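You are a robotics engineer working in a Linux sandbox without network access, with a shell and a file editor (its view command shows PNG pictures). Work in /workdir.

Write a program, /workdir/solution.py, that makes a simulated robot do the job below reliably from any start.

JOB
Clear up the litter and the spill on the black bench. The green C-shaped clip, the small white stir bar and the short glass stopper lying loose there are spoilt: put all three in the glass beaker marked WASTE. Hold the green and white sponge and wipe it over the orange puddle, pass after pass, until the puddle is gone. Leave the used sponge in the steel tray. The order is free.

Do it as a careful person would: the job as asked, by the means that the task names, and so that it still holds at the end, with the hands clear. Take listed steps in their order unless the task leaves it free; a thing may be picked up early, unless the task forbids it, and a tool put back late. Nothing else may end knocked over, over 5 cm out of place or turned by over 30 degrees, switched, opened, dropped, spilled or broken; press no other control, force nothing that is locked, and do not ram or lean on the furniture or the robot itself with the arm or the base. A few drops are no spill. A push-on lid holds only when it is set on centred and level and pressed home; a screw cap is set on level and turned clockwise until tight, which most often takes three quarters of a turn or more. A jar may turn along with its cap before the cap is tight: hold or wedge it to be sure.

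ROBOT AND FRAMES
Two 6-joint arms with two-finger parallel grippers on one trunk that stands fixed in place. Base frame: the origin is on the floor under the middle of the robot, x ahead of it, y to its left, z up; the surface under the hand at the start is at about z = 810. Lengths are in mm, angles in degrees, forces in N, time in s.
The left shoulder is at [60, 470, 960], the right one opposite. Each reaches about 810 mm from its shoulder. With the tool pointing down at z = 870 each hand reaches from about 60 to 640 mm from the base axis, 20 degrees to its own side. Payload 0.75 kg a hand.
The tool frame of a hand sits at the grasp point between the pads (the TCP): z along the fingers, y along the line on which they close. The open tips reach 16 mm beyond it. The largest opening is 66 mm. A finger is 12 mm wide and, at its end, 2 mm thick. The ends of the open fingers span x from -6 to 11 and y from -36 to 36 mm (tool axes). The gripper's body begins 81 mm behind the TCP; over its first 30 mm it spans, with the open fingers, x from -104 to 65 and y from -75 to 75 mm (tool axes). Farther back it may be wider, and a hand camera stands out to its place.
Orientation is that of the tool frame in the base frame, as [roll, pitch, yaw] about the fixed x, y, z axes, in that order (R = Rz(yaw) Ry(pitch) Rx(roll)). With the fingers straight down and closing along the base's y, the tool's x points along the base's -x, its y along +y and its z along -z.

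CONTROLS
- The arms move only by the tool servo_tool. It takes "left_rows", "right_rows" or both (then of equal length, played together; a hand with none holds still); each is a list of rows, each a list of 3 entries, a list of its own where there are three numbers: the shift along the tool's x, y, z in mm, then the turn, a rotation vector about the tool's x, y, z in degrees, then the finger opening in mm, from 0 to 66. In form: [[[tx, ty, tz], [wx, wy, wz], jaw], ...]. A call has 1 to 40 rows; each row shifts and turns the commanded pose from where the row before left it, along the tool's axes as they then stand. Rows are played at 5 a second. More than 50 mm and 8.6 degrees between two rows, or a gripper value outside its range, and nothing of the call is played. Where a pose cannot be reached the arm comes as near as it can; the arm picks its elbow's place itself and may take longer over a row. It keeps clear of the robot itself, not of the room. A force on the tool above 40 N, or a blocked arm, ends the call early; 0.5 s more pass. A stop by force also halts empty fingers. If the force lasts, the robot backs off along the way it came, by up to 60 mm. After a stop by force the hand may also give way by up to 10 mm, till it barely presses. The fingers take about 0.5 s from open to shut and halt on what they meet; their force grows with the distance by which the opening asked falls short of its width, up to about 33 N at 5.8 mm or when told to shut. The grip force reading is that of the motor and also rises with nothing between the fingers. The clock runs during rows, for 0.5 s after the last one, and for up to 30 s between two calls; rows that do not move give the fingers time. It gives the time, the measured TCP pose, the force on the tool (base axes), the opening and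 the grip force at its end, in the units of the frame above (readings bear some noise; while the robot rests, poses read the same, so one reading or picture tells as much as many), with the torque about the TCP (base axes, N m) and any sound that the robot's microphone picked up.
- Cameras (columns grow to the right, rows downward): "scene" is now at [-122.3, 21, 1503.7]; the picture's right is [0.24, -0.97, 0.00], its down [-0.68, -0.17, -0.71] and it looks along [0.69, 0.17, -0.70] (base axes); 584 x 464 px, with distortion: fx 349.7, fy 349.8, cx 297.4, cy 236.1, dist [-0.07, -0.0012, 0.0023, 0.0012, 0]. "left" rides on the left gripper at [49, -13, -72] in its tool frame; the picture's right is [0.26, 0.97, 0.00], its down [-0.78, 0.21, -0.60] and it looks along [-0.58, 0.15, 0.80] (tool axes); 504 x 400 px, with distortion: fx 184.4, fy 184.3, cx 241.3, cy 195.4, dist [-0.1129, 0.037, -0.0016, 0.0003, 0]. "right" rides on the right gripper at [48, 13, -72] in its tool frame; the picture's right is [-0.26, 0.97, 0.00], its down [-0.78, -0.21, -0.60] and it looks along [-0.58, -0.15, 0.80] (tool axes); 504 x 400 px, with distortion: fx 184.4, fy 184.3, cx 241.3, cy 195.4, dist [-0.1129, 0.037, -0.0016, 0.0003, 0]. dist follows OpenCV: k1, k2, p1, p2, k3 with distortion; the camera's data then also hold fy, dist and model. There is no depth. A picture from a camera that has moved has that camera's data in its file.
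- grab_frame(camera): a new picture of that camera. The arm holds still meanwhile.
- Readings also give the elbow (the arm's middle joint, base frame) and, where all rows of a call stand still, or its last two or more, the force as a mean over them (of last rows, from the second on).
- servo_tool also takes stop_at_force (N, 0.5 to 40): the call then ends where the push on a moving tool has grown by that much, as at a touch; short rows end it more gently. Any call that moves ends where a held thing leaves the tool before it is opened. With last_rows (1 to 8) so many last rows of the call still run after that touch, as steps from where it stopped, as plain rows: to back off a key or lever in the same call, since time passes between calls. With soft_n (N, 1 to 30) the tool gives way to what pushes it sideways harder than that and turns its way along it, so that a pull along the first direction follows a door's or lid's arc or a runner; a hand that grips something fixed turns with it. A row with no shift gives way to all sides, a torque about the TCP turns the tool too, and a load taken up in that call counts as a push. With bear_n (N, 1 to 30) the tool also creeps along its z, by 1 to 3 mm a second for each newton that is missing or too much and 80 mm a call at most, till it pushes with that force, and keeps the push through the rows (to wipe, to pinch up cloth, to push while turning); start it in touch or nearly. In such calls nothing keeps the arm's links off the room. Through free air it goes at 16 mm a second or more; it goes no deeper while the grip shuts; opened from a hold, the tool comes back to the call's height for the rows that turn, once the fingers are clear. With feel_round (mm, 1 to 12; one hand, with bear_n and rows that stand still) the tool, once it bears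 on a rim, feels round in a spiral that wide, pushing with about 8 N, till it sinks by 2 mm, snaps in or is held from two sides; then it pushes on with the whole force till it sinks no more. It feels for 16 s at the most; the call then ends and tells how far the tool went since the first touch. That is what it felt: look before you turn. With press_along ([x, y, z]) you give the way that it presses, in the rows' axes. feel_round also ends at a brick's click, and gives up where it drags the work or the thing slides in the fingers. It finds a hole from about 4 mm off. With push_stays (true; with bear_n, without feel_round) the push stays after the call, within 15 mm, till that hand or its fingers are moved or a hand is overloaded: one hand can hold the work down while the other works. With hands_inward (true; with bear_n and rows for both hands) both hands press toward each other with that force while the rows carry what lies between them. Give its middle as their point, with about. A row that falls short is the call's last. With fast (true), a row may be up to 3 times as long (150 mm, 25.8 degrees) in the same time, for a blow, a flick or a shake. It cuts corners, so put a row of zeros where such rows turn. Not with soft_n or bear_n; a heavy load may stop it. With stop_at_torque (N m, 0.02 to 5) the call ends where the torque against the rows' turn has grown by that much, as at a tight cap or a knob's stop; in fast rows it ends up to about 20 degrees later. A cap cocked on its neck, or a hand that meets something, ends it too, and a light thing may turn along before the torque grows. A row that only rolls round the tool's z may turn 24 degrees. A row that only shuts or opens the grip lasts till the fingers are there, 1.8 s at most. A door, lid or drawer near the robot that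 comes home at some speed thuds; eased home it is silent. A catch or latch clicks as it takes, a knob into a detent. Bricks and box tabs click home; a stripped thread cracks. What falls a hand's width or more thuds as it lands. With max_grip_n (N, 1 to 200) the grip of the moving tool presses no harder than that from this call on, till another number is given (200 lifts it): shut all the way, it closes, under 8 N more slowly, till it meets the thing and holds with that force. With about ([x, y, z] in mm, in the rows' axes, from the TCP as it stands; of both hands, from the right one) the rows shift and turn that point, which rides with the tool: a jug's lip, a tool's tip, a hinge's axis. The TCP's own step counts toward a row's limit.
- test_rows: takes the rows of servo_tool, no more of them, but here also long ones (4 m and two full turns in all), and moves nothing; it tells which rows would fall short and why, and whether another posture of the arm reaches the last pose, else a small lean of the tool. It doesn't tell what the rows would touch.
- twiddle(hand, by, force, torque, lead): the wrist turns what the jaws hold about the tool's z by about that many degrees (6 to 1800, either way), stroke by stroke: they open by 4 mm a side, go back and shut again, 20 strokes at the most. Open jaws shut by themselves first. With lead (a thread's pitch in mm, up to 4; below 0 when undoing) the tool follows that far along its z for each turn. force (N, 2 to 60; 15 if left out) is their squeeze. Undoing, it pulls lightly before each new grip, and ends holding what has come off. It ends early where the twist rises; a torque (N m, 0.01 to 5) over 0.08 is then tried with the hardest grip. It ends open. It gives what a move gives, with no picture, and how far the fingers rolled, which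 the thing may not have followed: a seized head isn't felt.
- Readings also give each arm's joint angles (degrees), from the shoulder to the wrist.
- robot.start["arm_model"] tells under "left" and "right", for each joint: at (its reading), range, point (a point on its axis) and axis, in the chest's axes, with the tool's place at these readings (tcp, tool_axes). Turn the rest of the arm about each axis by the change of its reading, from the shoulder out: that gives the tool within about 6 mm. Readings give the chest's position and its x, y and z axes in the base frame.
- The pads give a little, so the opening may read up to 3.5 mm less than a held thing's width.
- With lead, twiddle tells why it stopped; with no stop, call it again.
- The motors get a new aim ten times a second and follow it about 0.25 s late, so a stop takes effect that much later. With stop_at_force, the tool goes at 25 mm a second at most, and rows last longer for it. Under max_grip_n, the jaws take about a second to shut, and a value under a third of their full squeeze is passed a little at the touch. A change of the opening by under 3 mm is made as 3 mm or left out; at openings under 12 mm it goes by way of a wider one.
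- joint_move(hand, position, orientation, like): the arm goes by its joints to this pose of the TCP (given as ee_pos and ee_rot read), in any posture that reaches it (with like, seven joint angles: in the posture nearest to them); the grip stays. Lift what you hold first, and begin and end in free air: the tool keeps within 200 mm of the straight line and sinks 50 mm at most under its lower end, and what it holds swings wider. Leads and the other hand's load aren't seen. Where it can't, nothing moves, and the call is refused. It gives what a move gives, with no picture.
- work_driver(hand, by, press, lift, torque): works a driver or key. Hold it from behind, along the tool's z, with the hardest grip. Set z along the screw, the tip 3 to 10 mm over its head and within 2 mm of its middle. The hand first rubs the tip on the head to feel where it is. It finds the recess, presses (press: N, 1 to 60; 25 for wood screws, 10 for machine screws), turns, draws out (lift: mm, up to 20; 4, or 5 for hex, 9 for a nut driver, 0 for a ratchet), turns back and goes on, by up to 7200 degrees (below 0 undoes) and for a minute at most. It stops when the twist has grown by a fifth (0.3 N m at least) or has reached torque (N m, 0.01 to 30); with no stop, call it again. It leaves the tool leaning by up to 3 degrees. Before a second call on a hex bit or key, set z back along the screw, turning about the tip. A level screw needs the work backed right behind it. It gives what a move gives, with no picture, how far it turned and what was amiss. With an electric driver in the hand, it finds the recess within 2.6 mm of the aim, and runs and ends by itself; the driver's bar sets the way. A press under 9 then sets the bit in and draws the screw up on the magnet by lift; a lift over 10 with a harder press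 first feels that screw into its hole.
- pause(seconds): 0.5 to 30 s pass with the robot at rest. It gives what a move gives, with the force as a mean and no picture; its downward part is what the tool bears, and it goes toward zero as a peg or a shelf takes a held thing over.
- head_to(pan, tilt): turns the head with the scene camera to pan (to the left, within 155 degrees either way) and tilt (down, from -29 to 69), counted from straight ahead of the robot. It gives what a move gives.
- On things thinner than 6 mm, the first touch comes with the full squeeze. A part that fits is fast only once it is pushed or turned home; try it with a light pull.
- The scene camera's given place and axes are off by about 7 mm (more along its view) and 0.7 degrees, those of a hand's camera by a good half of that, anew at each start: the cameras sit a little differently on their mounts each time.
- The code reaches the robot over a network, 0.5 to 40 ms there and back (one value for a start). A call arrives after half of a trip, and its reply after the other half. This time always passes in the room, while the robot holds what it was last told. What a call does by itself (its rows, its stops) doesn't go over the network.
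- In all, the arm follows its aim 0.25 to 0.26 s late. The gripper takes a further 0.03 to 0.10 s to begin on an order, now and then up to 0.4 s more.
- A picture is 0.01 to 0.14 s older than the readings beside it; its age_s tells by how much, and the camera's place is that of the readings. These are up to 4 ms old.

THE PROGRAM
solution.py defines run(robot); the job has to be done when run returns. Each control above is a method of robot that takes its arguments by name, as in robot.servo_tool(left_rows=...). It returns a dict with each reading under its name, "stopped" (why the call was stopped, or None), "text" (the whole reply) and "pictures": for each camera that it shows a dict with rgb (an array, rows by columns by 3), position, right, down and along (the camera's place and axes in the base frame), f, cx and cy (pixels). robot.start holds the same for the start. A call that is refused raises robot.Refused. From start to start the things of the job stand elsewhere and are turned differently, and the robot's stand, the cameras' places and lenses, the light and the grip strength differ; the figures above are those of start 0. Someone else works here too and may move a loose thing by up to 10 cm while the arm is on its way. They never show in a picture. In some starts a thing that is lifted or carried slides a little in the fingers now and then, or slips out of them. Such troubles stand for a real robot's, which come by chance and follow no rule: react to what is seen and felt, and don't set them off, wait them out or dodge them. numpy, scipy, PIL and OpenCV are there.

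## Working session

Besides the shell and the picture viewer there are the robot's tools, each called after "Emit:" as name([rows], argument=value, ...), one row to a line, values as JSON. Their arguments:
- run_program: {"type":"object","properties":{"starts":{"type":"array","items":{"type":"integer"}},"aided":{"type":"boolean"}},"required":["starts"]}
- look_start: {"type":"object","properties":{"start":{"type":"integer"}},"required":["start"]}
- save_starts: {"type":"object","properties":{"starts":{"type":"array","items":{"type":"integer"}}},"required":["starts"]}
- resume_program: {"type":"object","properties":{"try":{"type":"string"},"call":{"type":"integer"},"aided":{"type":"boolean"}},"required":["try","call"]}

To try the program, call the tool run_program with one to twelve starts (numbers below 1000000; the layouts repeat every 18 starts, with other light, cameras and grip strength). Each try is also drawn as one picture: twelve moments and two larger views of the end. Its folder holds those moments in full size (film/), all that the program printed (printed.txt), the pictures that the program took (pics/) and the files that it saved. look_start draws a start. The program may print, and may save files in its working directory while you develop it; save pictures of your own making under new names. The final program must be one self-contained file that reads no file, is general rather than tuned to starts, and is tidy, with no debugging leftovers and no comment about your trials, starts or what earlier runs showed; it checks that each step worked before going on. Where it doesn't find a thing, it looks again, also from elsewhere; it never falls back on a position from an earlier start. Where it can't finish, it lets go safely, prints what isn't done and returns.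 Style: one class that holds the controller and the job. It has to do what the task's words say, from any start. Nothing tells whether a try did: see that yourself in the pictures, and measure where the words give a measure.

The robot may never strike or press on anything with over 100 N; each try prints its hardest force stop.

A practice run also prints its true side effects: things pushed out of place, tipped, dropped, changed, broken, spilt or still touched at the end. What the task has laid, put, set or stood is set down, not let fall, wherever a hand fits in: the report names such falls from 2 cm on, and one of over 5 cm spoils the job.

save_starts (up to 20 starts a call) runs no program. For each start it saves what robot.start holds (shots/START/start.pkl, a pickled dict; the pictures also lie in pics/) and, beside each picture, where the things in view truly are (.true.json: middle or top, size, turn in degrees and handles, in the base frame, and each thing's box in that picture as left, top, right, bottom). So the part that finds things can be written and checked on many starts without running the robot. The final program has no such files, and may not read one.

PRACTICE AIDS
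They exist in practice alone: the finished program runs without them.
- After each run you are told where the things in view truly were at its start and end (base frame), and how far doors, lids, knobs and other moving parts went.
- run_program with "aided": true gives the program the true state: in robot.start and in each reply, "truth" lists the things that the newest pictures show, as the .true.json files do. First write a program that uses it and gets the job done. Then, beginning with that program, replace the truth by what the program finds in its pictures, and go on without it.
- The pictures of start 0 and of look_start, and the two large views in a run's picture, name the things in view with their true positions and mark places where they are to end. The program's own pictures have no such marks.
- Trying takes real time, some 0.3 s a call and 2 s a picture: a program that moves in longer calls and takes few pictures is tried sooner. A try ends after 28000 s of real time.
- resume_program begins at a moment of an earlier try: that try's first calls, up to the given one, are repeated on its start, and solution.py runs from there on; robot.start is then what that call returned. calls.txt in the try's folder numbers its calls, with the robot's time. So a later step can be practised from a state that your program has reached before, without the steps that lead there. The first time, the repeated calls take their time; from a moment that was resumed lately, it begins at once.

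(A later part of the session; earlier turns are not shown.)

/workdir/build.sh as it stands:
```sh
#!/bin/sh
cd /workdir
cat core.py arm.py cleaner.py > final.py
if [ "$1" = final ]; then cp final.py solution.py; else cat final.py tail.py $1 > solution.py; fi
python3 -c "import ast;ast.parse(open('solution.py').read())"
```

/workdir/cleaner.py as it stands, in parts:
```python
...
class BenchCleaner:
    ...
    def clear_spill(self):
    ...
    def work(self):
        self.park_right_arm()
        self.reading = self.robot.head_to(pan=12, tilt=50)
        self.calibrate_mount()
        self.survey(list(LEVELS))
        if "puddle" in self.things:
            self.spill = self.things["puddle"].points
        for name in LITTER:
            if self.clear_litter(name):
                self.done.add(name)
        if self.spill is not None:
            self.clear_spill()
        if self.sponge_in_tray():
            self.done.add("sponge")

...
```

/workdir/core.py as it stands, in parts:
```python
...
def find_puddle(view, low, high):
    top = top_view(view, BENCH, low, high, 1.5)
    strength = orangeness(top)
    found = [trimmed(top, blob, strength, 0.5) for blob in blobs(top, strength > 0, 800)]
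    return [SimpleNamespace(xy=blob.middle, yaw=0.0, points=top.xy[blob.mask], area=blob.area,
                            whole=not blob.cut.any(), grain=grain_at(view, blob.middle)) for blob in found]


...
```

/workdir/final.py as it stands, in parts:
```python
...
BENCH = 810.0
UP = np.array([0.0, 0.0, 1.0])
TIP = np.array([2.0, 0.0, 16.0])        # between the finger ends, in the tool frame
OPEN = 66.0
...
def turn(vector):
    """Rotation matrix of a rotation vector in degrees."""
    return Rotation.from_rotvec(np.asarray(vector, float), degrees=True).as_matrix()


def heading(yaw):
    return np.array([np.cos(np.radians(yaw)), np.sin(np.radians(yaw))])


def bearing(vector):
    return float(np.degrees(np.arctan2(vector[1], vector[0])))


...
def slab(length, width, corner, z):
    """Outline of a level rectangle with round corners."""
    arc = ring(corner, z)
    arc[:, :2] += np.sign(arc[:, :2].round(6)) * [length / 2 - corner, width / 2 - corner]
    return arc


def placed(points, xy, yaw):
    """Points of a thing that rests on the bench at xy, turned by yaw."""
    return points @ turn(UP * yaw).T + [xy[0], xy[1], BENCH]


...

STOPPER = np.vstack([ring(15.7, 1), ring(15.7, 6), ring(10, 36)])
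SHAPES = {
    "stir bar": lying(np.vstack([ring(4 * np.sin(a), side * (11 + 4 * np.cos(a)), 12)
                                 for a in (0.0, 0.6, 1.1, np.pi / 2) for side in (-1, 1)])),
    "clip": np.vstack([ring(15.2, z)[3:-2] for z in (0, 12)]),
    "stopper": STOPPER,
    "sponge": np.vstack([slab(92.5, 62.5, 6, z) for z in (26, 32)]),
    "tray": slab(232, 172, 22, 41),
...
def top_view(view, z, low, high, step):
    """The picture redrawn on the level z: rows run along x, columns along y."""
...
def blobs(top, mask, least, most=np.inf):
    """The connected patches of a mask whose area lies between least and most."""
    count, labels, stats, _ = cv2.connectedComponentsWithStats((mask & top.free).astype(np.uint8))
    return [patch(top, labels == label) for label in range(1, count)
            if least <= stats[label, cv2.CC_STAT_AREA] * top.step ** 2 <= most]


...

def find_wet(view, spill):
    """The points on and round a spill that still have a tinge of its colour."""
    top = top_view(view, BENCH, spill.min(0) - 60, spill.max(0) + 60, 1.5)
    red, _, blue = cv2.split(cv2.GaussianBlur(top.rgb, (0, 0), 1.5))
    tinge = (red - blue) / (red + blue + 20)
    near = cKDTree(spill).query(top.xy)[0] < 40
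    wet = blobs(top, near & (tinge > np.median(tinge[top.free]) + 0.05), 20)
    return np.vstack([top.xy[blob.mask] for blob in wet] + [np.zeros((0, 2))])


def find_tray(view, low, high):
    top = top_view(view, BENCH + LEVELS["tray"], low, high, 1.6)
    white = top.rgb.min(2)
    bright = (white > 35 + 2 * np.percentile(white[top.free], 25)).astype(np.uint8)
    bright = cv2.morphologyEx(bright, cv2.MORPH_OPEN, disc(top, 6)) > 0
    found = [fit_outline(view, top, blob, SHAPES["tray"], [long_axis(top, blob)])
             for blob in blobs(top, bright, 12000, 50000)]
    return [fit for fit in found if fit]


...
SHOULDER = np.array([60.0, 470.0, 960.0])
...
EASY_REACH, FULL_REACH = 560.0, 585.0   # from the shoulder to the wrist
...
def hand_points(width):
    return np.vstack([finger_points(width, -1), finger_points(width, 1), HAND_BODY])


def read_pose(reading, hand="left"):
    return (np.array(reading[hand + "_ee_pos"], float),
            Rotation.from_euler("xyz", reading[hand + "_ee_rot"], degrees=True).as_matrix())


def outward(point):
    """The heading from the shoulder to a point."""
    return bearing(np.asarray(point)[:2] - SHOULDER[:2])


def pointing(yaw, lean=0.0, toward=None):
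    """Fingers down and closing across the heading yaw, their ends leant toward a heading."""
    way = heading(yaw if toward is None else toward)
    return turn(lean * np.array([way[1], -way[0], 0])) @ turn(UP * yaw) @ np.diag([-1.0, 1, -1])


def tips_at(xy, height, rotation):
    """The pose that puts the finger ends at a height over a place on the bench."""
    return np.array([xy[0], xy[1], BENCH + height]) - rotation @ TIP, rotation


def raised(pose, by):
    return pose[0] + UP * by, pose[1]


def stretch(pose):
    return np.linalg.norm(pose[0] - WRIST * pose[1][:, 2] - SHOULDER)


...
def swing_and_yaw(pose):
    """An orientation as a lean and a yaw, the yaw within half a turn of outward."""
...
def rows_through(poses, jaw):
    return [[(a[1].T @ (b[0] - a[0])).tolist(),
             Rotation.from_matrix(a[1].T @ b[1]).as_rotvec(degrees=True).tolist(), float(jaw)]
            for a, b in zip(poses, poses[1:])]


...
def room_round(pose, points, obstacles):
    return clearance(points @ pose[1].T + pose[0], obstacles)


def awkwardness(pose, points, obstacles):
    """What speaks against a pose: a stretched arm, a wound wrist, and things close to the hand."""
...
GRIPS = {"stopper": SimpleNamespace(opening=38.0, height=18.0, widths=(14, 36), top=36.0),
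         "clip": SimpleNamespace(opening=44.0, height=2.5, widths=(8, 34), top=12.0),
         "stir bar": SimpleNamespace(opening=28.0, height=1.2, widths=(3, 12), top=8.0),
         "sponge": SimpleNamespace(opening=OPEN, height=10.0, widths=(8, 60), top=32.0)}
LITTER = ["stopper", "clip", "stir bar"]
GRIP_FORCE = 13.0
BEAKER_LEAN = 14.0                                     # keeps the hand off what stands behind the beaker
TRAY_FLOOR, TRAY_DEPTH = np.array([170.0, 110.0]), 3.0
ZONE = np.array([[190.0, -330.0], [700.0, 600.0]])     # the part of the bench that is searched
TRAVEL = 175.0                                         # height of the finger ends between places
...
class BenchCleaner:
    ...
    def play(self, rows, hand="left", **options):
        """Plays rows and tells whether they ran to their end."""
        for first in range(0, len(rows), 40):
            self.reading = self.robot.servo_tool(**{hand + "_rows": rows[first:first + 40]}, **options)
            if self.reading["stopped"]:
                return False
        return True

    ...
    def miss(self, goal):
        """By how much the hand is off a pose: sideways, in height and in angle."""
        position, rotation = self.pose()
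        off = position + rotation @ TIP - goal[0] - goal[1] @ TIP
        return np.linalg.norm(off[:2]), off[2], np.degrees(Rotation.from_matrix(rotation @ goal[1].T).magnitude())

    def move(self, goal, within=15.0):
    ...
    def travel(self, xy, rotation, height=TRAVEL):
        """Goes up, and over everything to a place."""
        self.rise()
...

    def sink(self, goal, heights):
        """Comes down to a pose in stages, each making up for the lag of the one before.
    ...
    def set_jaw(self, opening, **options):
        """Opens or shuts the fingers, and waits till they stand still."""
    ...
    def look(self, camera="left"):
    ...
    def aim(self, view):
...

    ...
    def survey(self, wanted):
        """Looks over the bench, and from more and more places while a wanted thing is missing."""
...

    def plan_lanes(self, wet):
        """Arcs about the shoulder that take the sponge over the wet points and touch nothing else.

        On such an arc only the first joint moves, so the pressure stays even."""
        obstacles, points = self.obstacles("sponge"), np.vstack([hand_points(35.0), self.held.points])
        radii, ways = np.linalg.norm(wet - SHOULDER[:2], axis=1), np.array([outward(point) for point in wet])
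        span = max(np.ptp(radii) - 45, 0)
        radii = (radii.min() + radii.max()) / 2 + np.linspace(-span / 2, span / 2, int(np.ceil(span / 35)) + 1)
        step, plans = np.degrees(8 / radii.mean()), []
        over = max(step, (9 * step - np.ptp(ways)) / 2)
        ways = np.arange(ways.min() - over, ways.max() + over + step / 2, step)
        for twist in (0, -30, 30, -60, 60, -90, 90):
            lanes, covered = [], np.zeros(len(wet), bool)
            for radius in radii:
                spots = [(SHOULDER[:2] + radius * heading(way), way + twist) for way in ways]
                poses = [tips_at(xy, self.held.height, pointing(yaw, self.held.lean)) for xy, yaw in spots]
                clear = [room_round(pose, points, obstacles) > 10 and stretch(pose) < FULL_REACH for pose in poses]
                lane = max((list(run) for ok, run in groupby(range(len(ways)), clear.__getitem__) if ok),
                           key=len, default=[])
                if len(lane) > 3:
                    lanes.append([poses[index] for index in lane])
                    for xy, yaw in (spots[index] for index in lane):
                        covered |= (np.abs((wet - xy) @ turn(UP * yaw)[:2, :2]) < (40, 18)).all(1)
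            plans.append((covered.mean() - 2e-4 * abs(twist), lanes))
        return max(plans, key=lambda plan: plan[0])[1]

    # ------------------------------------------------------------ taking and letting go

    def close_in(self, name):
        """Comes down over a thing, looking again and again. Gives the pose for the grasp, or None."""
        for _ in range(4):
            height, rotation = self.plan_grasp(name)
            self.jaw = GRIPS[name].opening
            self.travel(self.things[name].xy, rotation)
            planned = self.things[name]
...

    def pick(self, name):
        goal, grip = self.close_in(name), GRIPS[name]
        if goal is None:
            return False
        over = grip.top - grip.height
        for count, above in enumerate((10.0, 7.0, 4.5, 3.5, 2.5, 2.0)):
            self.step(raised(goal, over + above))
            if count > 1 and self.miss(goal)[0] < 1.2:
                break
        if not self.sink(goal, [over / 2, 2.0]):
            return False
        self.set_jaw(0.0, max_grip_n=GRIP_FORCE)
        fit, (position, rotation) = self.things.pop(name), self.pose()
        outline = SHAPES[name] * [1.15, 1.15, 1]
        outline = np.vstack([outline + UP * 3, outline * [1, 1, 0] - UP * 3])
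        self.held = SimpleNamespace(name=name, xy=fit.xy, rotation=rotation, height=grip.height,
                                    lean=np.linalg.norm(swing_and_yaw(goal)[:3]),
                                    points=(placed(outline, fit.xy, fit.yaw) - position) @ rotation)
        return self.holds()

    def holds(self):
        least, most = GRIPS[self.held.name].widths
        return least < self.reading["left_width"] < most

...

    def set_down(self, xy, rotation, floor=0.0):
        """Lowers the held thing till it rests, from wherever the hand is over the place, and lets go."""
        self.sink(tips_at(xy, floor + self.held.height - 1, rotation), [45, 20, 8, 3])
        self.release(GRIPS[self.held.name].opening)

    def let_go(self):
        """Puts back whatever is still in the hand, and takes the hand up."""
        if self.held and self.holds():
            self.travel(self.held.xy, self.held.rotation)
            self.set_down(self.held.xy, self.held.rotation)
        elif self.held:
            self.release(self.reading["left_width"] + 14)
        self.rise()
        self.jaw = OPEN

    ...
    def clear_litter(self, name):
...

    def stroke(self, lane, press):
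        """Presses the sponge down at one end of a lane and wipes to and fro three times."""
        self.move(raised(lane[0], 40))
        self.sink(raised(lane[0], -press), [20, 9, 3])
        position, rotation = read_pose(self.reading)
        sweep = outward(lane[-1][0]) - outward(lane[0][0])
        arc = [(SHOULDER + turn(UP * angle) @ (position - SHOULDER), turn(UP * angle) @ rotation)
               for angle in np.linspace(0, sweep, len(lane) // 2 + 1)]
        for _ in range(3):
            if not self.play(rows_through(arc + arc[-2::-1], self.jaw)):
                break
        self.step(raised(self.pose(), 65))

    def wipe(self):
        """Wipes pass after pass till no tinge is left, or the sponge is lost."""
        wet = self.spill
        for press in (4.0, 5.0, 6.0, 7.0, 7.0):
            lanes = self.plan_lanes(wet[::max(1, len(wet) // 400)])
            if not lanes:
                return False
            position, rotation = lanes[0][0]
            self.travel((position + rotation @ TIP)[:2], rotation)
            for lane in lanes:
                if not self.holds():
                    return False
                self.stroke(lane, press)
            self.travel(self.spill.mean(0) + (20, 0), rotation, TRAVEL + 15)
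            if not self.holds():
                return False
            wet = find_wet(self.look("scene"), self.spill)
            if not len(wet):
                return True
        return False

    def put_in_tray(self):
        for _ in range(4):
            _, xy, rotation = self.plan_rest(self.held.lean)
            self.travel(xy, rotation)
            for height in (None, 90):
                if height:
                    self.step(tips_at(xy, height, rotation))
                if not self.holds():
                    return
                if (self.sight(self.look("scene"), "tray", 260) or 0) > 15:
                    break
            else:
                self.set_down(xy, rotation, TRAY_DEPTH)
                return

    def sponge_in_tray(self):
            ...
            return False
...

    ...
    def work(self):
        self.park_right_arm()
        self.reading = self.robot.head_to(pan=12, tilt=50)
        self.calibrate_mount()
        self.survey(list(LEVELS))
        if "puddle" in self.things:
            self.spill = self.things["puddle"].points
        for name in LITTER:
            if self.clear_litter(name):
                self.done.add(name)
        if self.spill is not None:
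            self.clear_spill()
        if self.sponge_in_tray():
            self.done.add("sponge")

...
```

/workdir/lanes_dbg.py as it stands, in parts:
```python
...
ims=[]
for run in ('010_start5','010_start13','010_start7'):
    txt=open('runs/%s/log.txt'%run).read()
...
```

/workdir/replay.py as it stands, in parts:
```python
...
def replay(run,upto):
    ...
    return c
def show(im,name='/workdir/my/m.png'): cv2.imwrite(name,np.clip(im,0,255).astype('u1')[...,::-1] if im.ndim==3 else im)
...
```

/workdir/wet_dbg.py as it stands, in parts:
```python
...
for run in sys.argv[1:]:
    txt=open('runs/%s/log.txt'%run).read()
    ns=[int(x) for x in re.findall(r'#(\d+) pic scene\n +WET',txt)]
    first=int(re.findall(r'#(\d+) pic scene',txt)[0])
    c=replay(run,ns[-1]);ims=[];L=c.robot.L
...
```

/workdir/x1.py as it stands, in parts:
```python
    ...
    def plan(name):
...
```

```bash
cd /workdir && python3 - <<'E'
s=open('cleaner.py').read()
def rep(a,b,cnt=1):
    global s
    assert s.count(a)==cnt,(a,s.count(a))
    s=s.replace(a,b)
def between(a,b,new):
    global s
    i=s.index(a);j=s.index(b,i)
    s=s[:i]+new+s[j:]
rep('''TRAY_FLOOR, TRAY_DEPTH = np.array([170.0, 110.0]), 3.0
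''','''# The way of the finger that goes down first beside the sponge: how far it has shoved
# the sponge, the height of its end, and the hand's roll that keeps the other finger higher.
STRADDLE = [(-6, 44, 13), (-6, 33, 13), (-6, 24, 13), (1, 23, 13), (6, 22, 13), (9, 17, 13), (12, 12, 13),
            (13, 11, 6), (13, 10, 0)]
TRAY_FLOOR, TRAY_DEPTH = np.array([170.0, 110.0]), 4.0
''')
between('    def plan_lanes(self, wet):','    # ------------------------------------------------------------ taking and letting go','''    def plan_straddle(self, goal):
        """Poses that get the fingers round the sponge, which is nearly as wide as they open.

        One finger goes down beside it and shoves it along, which leaves all the room to the other."""
        middle, obstacles, plans = goal[0] + goal[1] @ TIP, self.obstacles("sponge"), []
        for side in (-1, 1):
            across, finger, poses = side * goal[1][:, 1], TIP - (0, side * OPEN / 2, 0), []
            for shove, height, roll in STRADDLE:
                rotation = turn(roll * np.cross(across, UP)) @ goal[1]
                end = middle + across * (shove - SPONGE[1] / 2) + UP * (height - GRIPS["sponge"].height)
                poses.append((end - rotation @ finger, rotation))
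            plans.append((sum(awkwardness(pose, hand_points(OPEN), obstacles) for pose in poses), poses))
        return min(plans, key=lambda plan: plan[0])[1]

    def plan_lane(self, wet, radius, twist):
        """The longest free arc about the shoulder near the wet points, and how well it covers each.

        On such an arc only the first joint moves, so the pressure stays even."""
        obstacles, points = self.obstacles("sponge"), np.vstack([hand_points(35.0), self.held.points])
        ways, step, spill = outward(wet.T), np.degrees(7 / radius), cKDTree(self.spill)
        stops = []
        for way in np.arange(ways.min() - 6 * step, ways.max() + 6 * step, step):
            xy, yaw = SHOULDER[:2] + radius * heading(way), way + twist
            pose = tips_at(xy, self.held.height, pointing(yaw, self.held.lean))
            room = room_round(pose, points, obstacles)
            free = (room > 8 and stretch(pose) < FULL_REACH
                    and spill.query(placed(SHAPES["sponge"], xy, yaw)[:, :2])[0].max() < 62)
            depth = (SPONGE[:2] / 2 - np.abs((wet - xy) @ turn(UP * yaw)[:2, :2])).min(1)
            stops.append(SimpleNamespace(pose=pose, room=room, free=free, depth=depth))
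        lane = max((list(run) for free, run in groupby(stops, lambda stop: stop.free) if free), key=len, default=[])
        if len(lane) < 4:
            return [], np.zeros(len(wet))
        cover = np.clip((np.max([stop.depth for stop in lane], axis=0) - 6) / 16, 0, 1) * min(len(lane) / 8, 1) ** 0.5
        return [stop.pose for stop in (lane if lane[0].room >= lane[-1].room else lane[::-1])], cover

    def plan_lanes(self, wet):
        """A few lanes, all with the same twist of the hand, that cover the wet points best."""
        radii, plans = np.linalg.norm(wet - SHOULDER[:2], axis=1), []
        for twist in (0, -30, 30, -60, 60, -90, 90, -115, 115):
            choices = [self.plan_lane(wet, radius, twist) for radius in np.arange(radii.min() - 24, radii.max() + 24, 8)]
            lanes, covered = [], np.zeros(len(wet))
            for _ in range(4):
                lane, cover = max(choices, key=lambda choice: np.maximum(choice[1], covered).sum())
                if np.maximum(cover, covered).mean() > covered.mean() + 0.01:
                    lanes, covered = lanes + [lane], np.maximum(cover, covered)
            plans.append((covered.mean() - 3e-4 * abs(twist), lanes))
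            if covered.mean() > 0.97:
                break
        return max(plans, key=lambda plan: plan[0])[1]

''')
between('    def pick(self, name):','    def holds(self):','''    def settle(self, goal, aboves):
        """Comes down by small steps over a pose till the hand stands right above it."""
        for count, above in enumerate(aboves):
            self.step(raised(goal, above))
            if count > 1 and self.miss(goal)[0] < 1.2:
                break

    def pick(self, name):
        goal, grip = self.close_in(name), GRIPS[name]
        if goal is None:
            return False
        fit, floor = self.things[name], TRAY_DEPTH * (name == "sponge" and self.sponge_in_tray())
        if name == "sponge":
            poses = self.plan_straddle(raised(goal, floor))
            self.settle(poses[0], (12.0, 6.0, 2.0, 0.0, 0.0))
            for goal in poses[1:]:
                self.step(goal)
                if self.miss(goal)[0] > 3:
                    self.step(goal)
            fit.xy, heights = (goal[0] + goal[1] @ TIP)[:2], []
        else:
            over = grip.top - grip.height
            self.settle(goal, over + np.array([10.0, 7.0, 4.5, 3.5, 2.5, 2.0]))
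            heights = [over / 2, 2.0]
        if not self.sink(goal, heights):
            return False
        self.set_jaw(0.0, max_grip_n=GRIP_FORCE)
        position, rotation = self.pose()
        outline = SHAPES[name] * [1.1, 1.1, 1]
        outline = np.vstack([outline + UP * 3, outline * [1, 1, 0] - UP * 3]) + UP * floor
        self.held = SimpleNamespace(name=name, xy=self.things.pop(name).xy, floor=floor, rotation=rotation,
                                    height=grip.height, lean=np.linalg.norm(swing_and_yaw(goal)[:3]),
                                    points=(placed(outline, fit.xy, fit.yaw) - position) @ rotation)
        return self.holds()

''')
rep('self.set_down(self.held.xy, self.held.rotation)','self.set_down(self.held.xy, self.held.rotation, self.held.floor)')
rep('def set_down(self, xy, rotation, floor=0.0):','def set_down(self, xy, rotation, floor):')
between('    def stroke(self, lane, press):','    def put_in_tray(self):','''    def stroke(self, lane, press):
        """Presses the sponge down at one end of a lane and wipes to and fro three times."""
        self.move(raised(lane[0], 40))
        self.sink(raised(lane[0], -press), [20, 9, 3])
        for end in [lane[-1], lane[0]] * 3:
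            (position, rotation), sweep = read_pose(self.reading), outward(end[0]) - outward(self.pose()[0])
            sweep += np.sign(sweep) * SLACK
            arc = [(SHOULDER + turn(UP * angle) @ (position - SHOULDER), turn(UP * angle) @ rotation)
                   for angle in np.linspace(0, sweep, len(lane) // 2 + 1)]
            if not self.play(rows_through(arc, self.jaw)):
                break
        self.step(raised(self.pose(), 65))

    def wipe(self):
        """Wipes pass after pass till no tinge is left, or the sponge is lost."""
        for press in (4.0, 5.0, 6.0, 6.0, 7.0, 7.0, 7.0, None):
            middle = self.spill.mean(0)
            self.travel(middle + (20, 0), pointing(outward(middle), self.held.lean), TRAVEL + 15)
            if not self.holds():
                return False
            wet = find_wet(self.look("scene"), self.spill)
            if not len(wet):
                return True
            lanes = self.plan_lanes(wet[::len(wet) // 400 + 1]) if press else []
            if not lanes:
                return False
            position, rotation = lanes[0][0]
            self.travel((position + rotation @ TIP)[:2], rotation)
            for lane in lanes:
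                if self.holds():
                    self.stroke(lane, press)

''')
rep('''GRIP_FORCE = 13.0
''','''GRIP_FORCE = 13.0
SLACK = 0.5                                            # by which the first joint falls short of its aim
''')
rep('''        for name in LITTER:
            if self.clear_litter(name):
                self.done.add(name)
''','''        for name in LITTER:
            if self.clear_litter(name):
                self.done.add(name)
        self.survey(["sponge", "tray", "beaker"])
''')
open('cleaner.py','w').write(s)
s=open('core.py').read()
rep('''STOPPER = np''','''SPONGE = np.array([92.5, 62.5, 32.0])
STOPPER = np''')
rep('slab(92.5, 62.5, 6, z) for z in (26, 32)','slab(*SPONGE[:2], 6, z) for z in (26, SPONGE[2])')
rep('''    return float(np.degrees(np.arctan2(vector[1], vector[0])))''','''    return np.degrees(np.arctan2(vector[1], vector[0]))''')
between('def find_wet(view, spill):','def find_tray','''def find_wet(view, spill):
    """The points on and round a spill that still have a tinge of its colour."""
    top = top_view(view, BENCH, spill.min(0) - 60, spill.max(0) + 60, 1.5)
    red, _, blue = cv2.split(cv2.GaussianBlur(top.rgb, (0, 0), 1.5))
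    tinge = (red - blue) / (red + blue + 20)
    low, usual = np.percentile(tinge[top.free], [10, 50])
    near = cKDTree(spill).query(top.xy)[0] < 35
    wet = blobs(top, near & (tinge > usual + max(0.05, 3.5 * (usual - low))), 20)
    return np.vstack([top.xy[blob.mask] for blob in wet] + [np.zeros((0, 2))])


''')
open('core.py','w').write(s)
s=open('arm.py').read()
rep('''    """The heading from the shoulder to a point."""
    return bearing(np.asarray(point)[:2] - SHOULDER[:2])''','''    """The heading from the shoulder to a point."""
    return bearing((point[0] - SHOULDER[0], point[1] - SHOULDER[1]))''')
open('arm.py','w').write(s)
E
cp final.py final_old.py; ./build.sh
cat > t_lanes.py <<'E'
import replay,final_old,final as N,re,time,numpy as np,cv2
replay.BenchCleaner=final_old.BenchCleaner
from final import *
ims=[]
for run in ('010_start5','010_start13','010_start7','010_start9'):
    txt=open('runs/%s/log.txt'%run).read()
    ns=[int(x) for x in re.findall(r'#(\d+) pic scene\n +WET',txt)];n=ns[0]
    first=int(re.findall(r'#(\d+) pic scene',txt)[0])
    c=replay.replay(run,n);c.__class__=N.BenchCleaner
    c.aim(c.views[first]);row=[]
    for v in (c.views[first],c.views[n]):
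        wet=find_wet(v,c.spill)
        if v is c.views[first]: c.spill=wet[np.linalg.norm(wet-wet.mean(0),axis=1)<65];wet=c.spill
        lo,hi=np.array([300,40]),np.array([580,380])
        t=top_view(v,BENCH,lo,hi,1);im=(255*(t.rgb/255)**0.6).astype('u1').copy()
        P=lambda p:(int((p[1]-lo[1])),int((p[0]-lo[0])))
        cv2.circle(im,P(c.things['beaker'].xy),45,(0,255,255))
        for p in wet[::3]: im[P(p)[::-1]]=(255,0,0)
        if len(wet):
          t0=time.time();lanes=c.plan_lanes(wet[::len(wet)//400+1]);print(run,len(wet),[len(l) for l in lanes],[round(swing_and_yaw(l[0])[3]-outward(l[0][0])) for l in lanes],time.time()-t0)
          for lane in lanes:
            for p in lane: cv2.circle(im,P(p[0]+p[1]@TIP),2,(0,255,0))
            for p in (lane[0],lane[-1]):
                xy=(p[0]+p[1]@TIP)[:2];o=placed(slab(92,62,6,0),xy,swing_and_yaw(p)[3]);cv2.polylines(im,[np.array([P(q) for q in o])],True,(255,255,255))
        row.append(im[::-1,::-1])
    ims.append(np.vstack(row))
replay.show(np.hstack(ims))
E
python3 t_lanes.py
```

```text
010_start5 3317 [16, 13, 12] [61, 61, 61] 1.5640647411346436
010_start5 138 [7, 8] [116, 116] 0.7552847862243652
010_start13 2620 [11, 8, 12, 10] [0, 0, 0, 0] 0.29987525939941406
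010_start13 330 [7, 7] [61, 61] 1.0370886325836182
010_start7 3315 [14, 11, 14] [0, 0, 0] 0.34732866287231445
010_start7 1221 [11, 10, 14, 9] [0, 0, 0, 0] 0.19823908805847168
010_start9 3195 [20, 12, 14] [0, 0, 0] 0.34476447105407715
```

View /workdir/my/m.png

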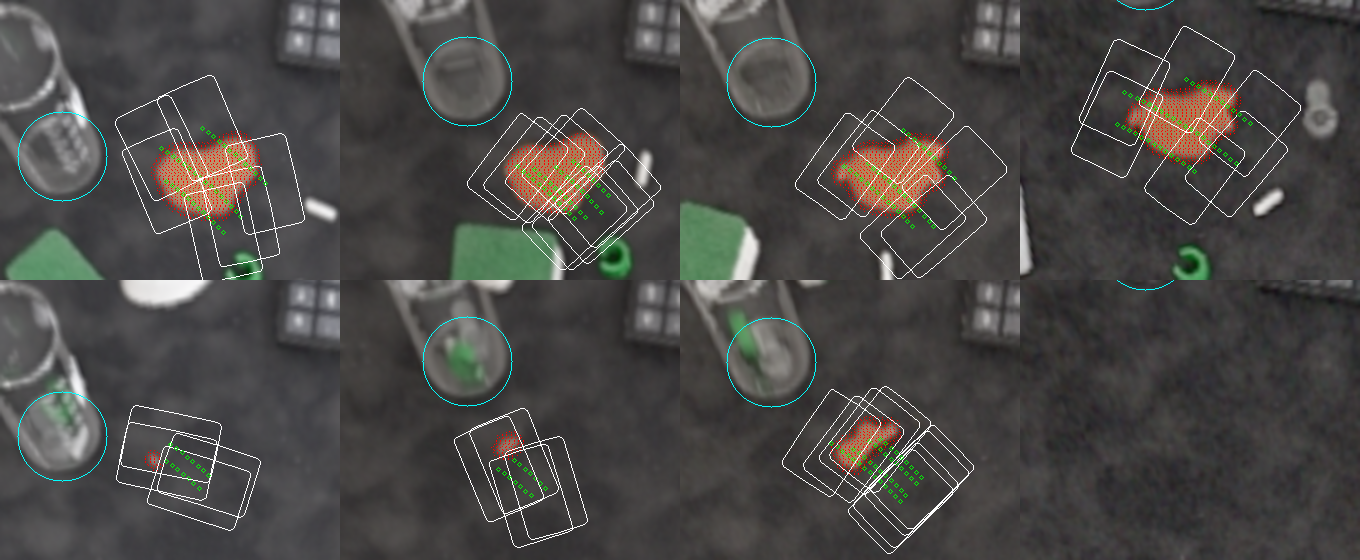

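```bash
cd /workdir && python3 - <<'E'
s=open('cleaner.py').read()
def rep(a,b,cnt=1):
    global s
    assert s.count(a)==cnt,(a,s.count(a))
    s=s.replace(a,b)
rep('covered.mean() + 0.01','covered.mean() + 0.02')
rep('''        if "puddle" in self.things:
            self.spill = self.things["puddle"].points
''','')
rep('''        self.survey(["sponge", "tray", "beaker"])
        if self.spill is not None:
            self.clear_spill()
''','''        self.survey(["sponge", "tray", "beaker", "puddle"])
        if "puddle" in self.things:
            self.spill = self.things["puddle"].xy + self.things["puddle"].points
            self.clear_spill()
''')
open('cleaner.py','w').write(s)
s=open('core.py').read()
rep('''points=top.xy[blob.mask], area=blob.area,''','''points=top.xy[blob.mask] - blob.middle, area=blob.area,''')
open('core.py','w').write(s)
E
./build.sh
```

```text
(no output)
```

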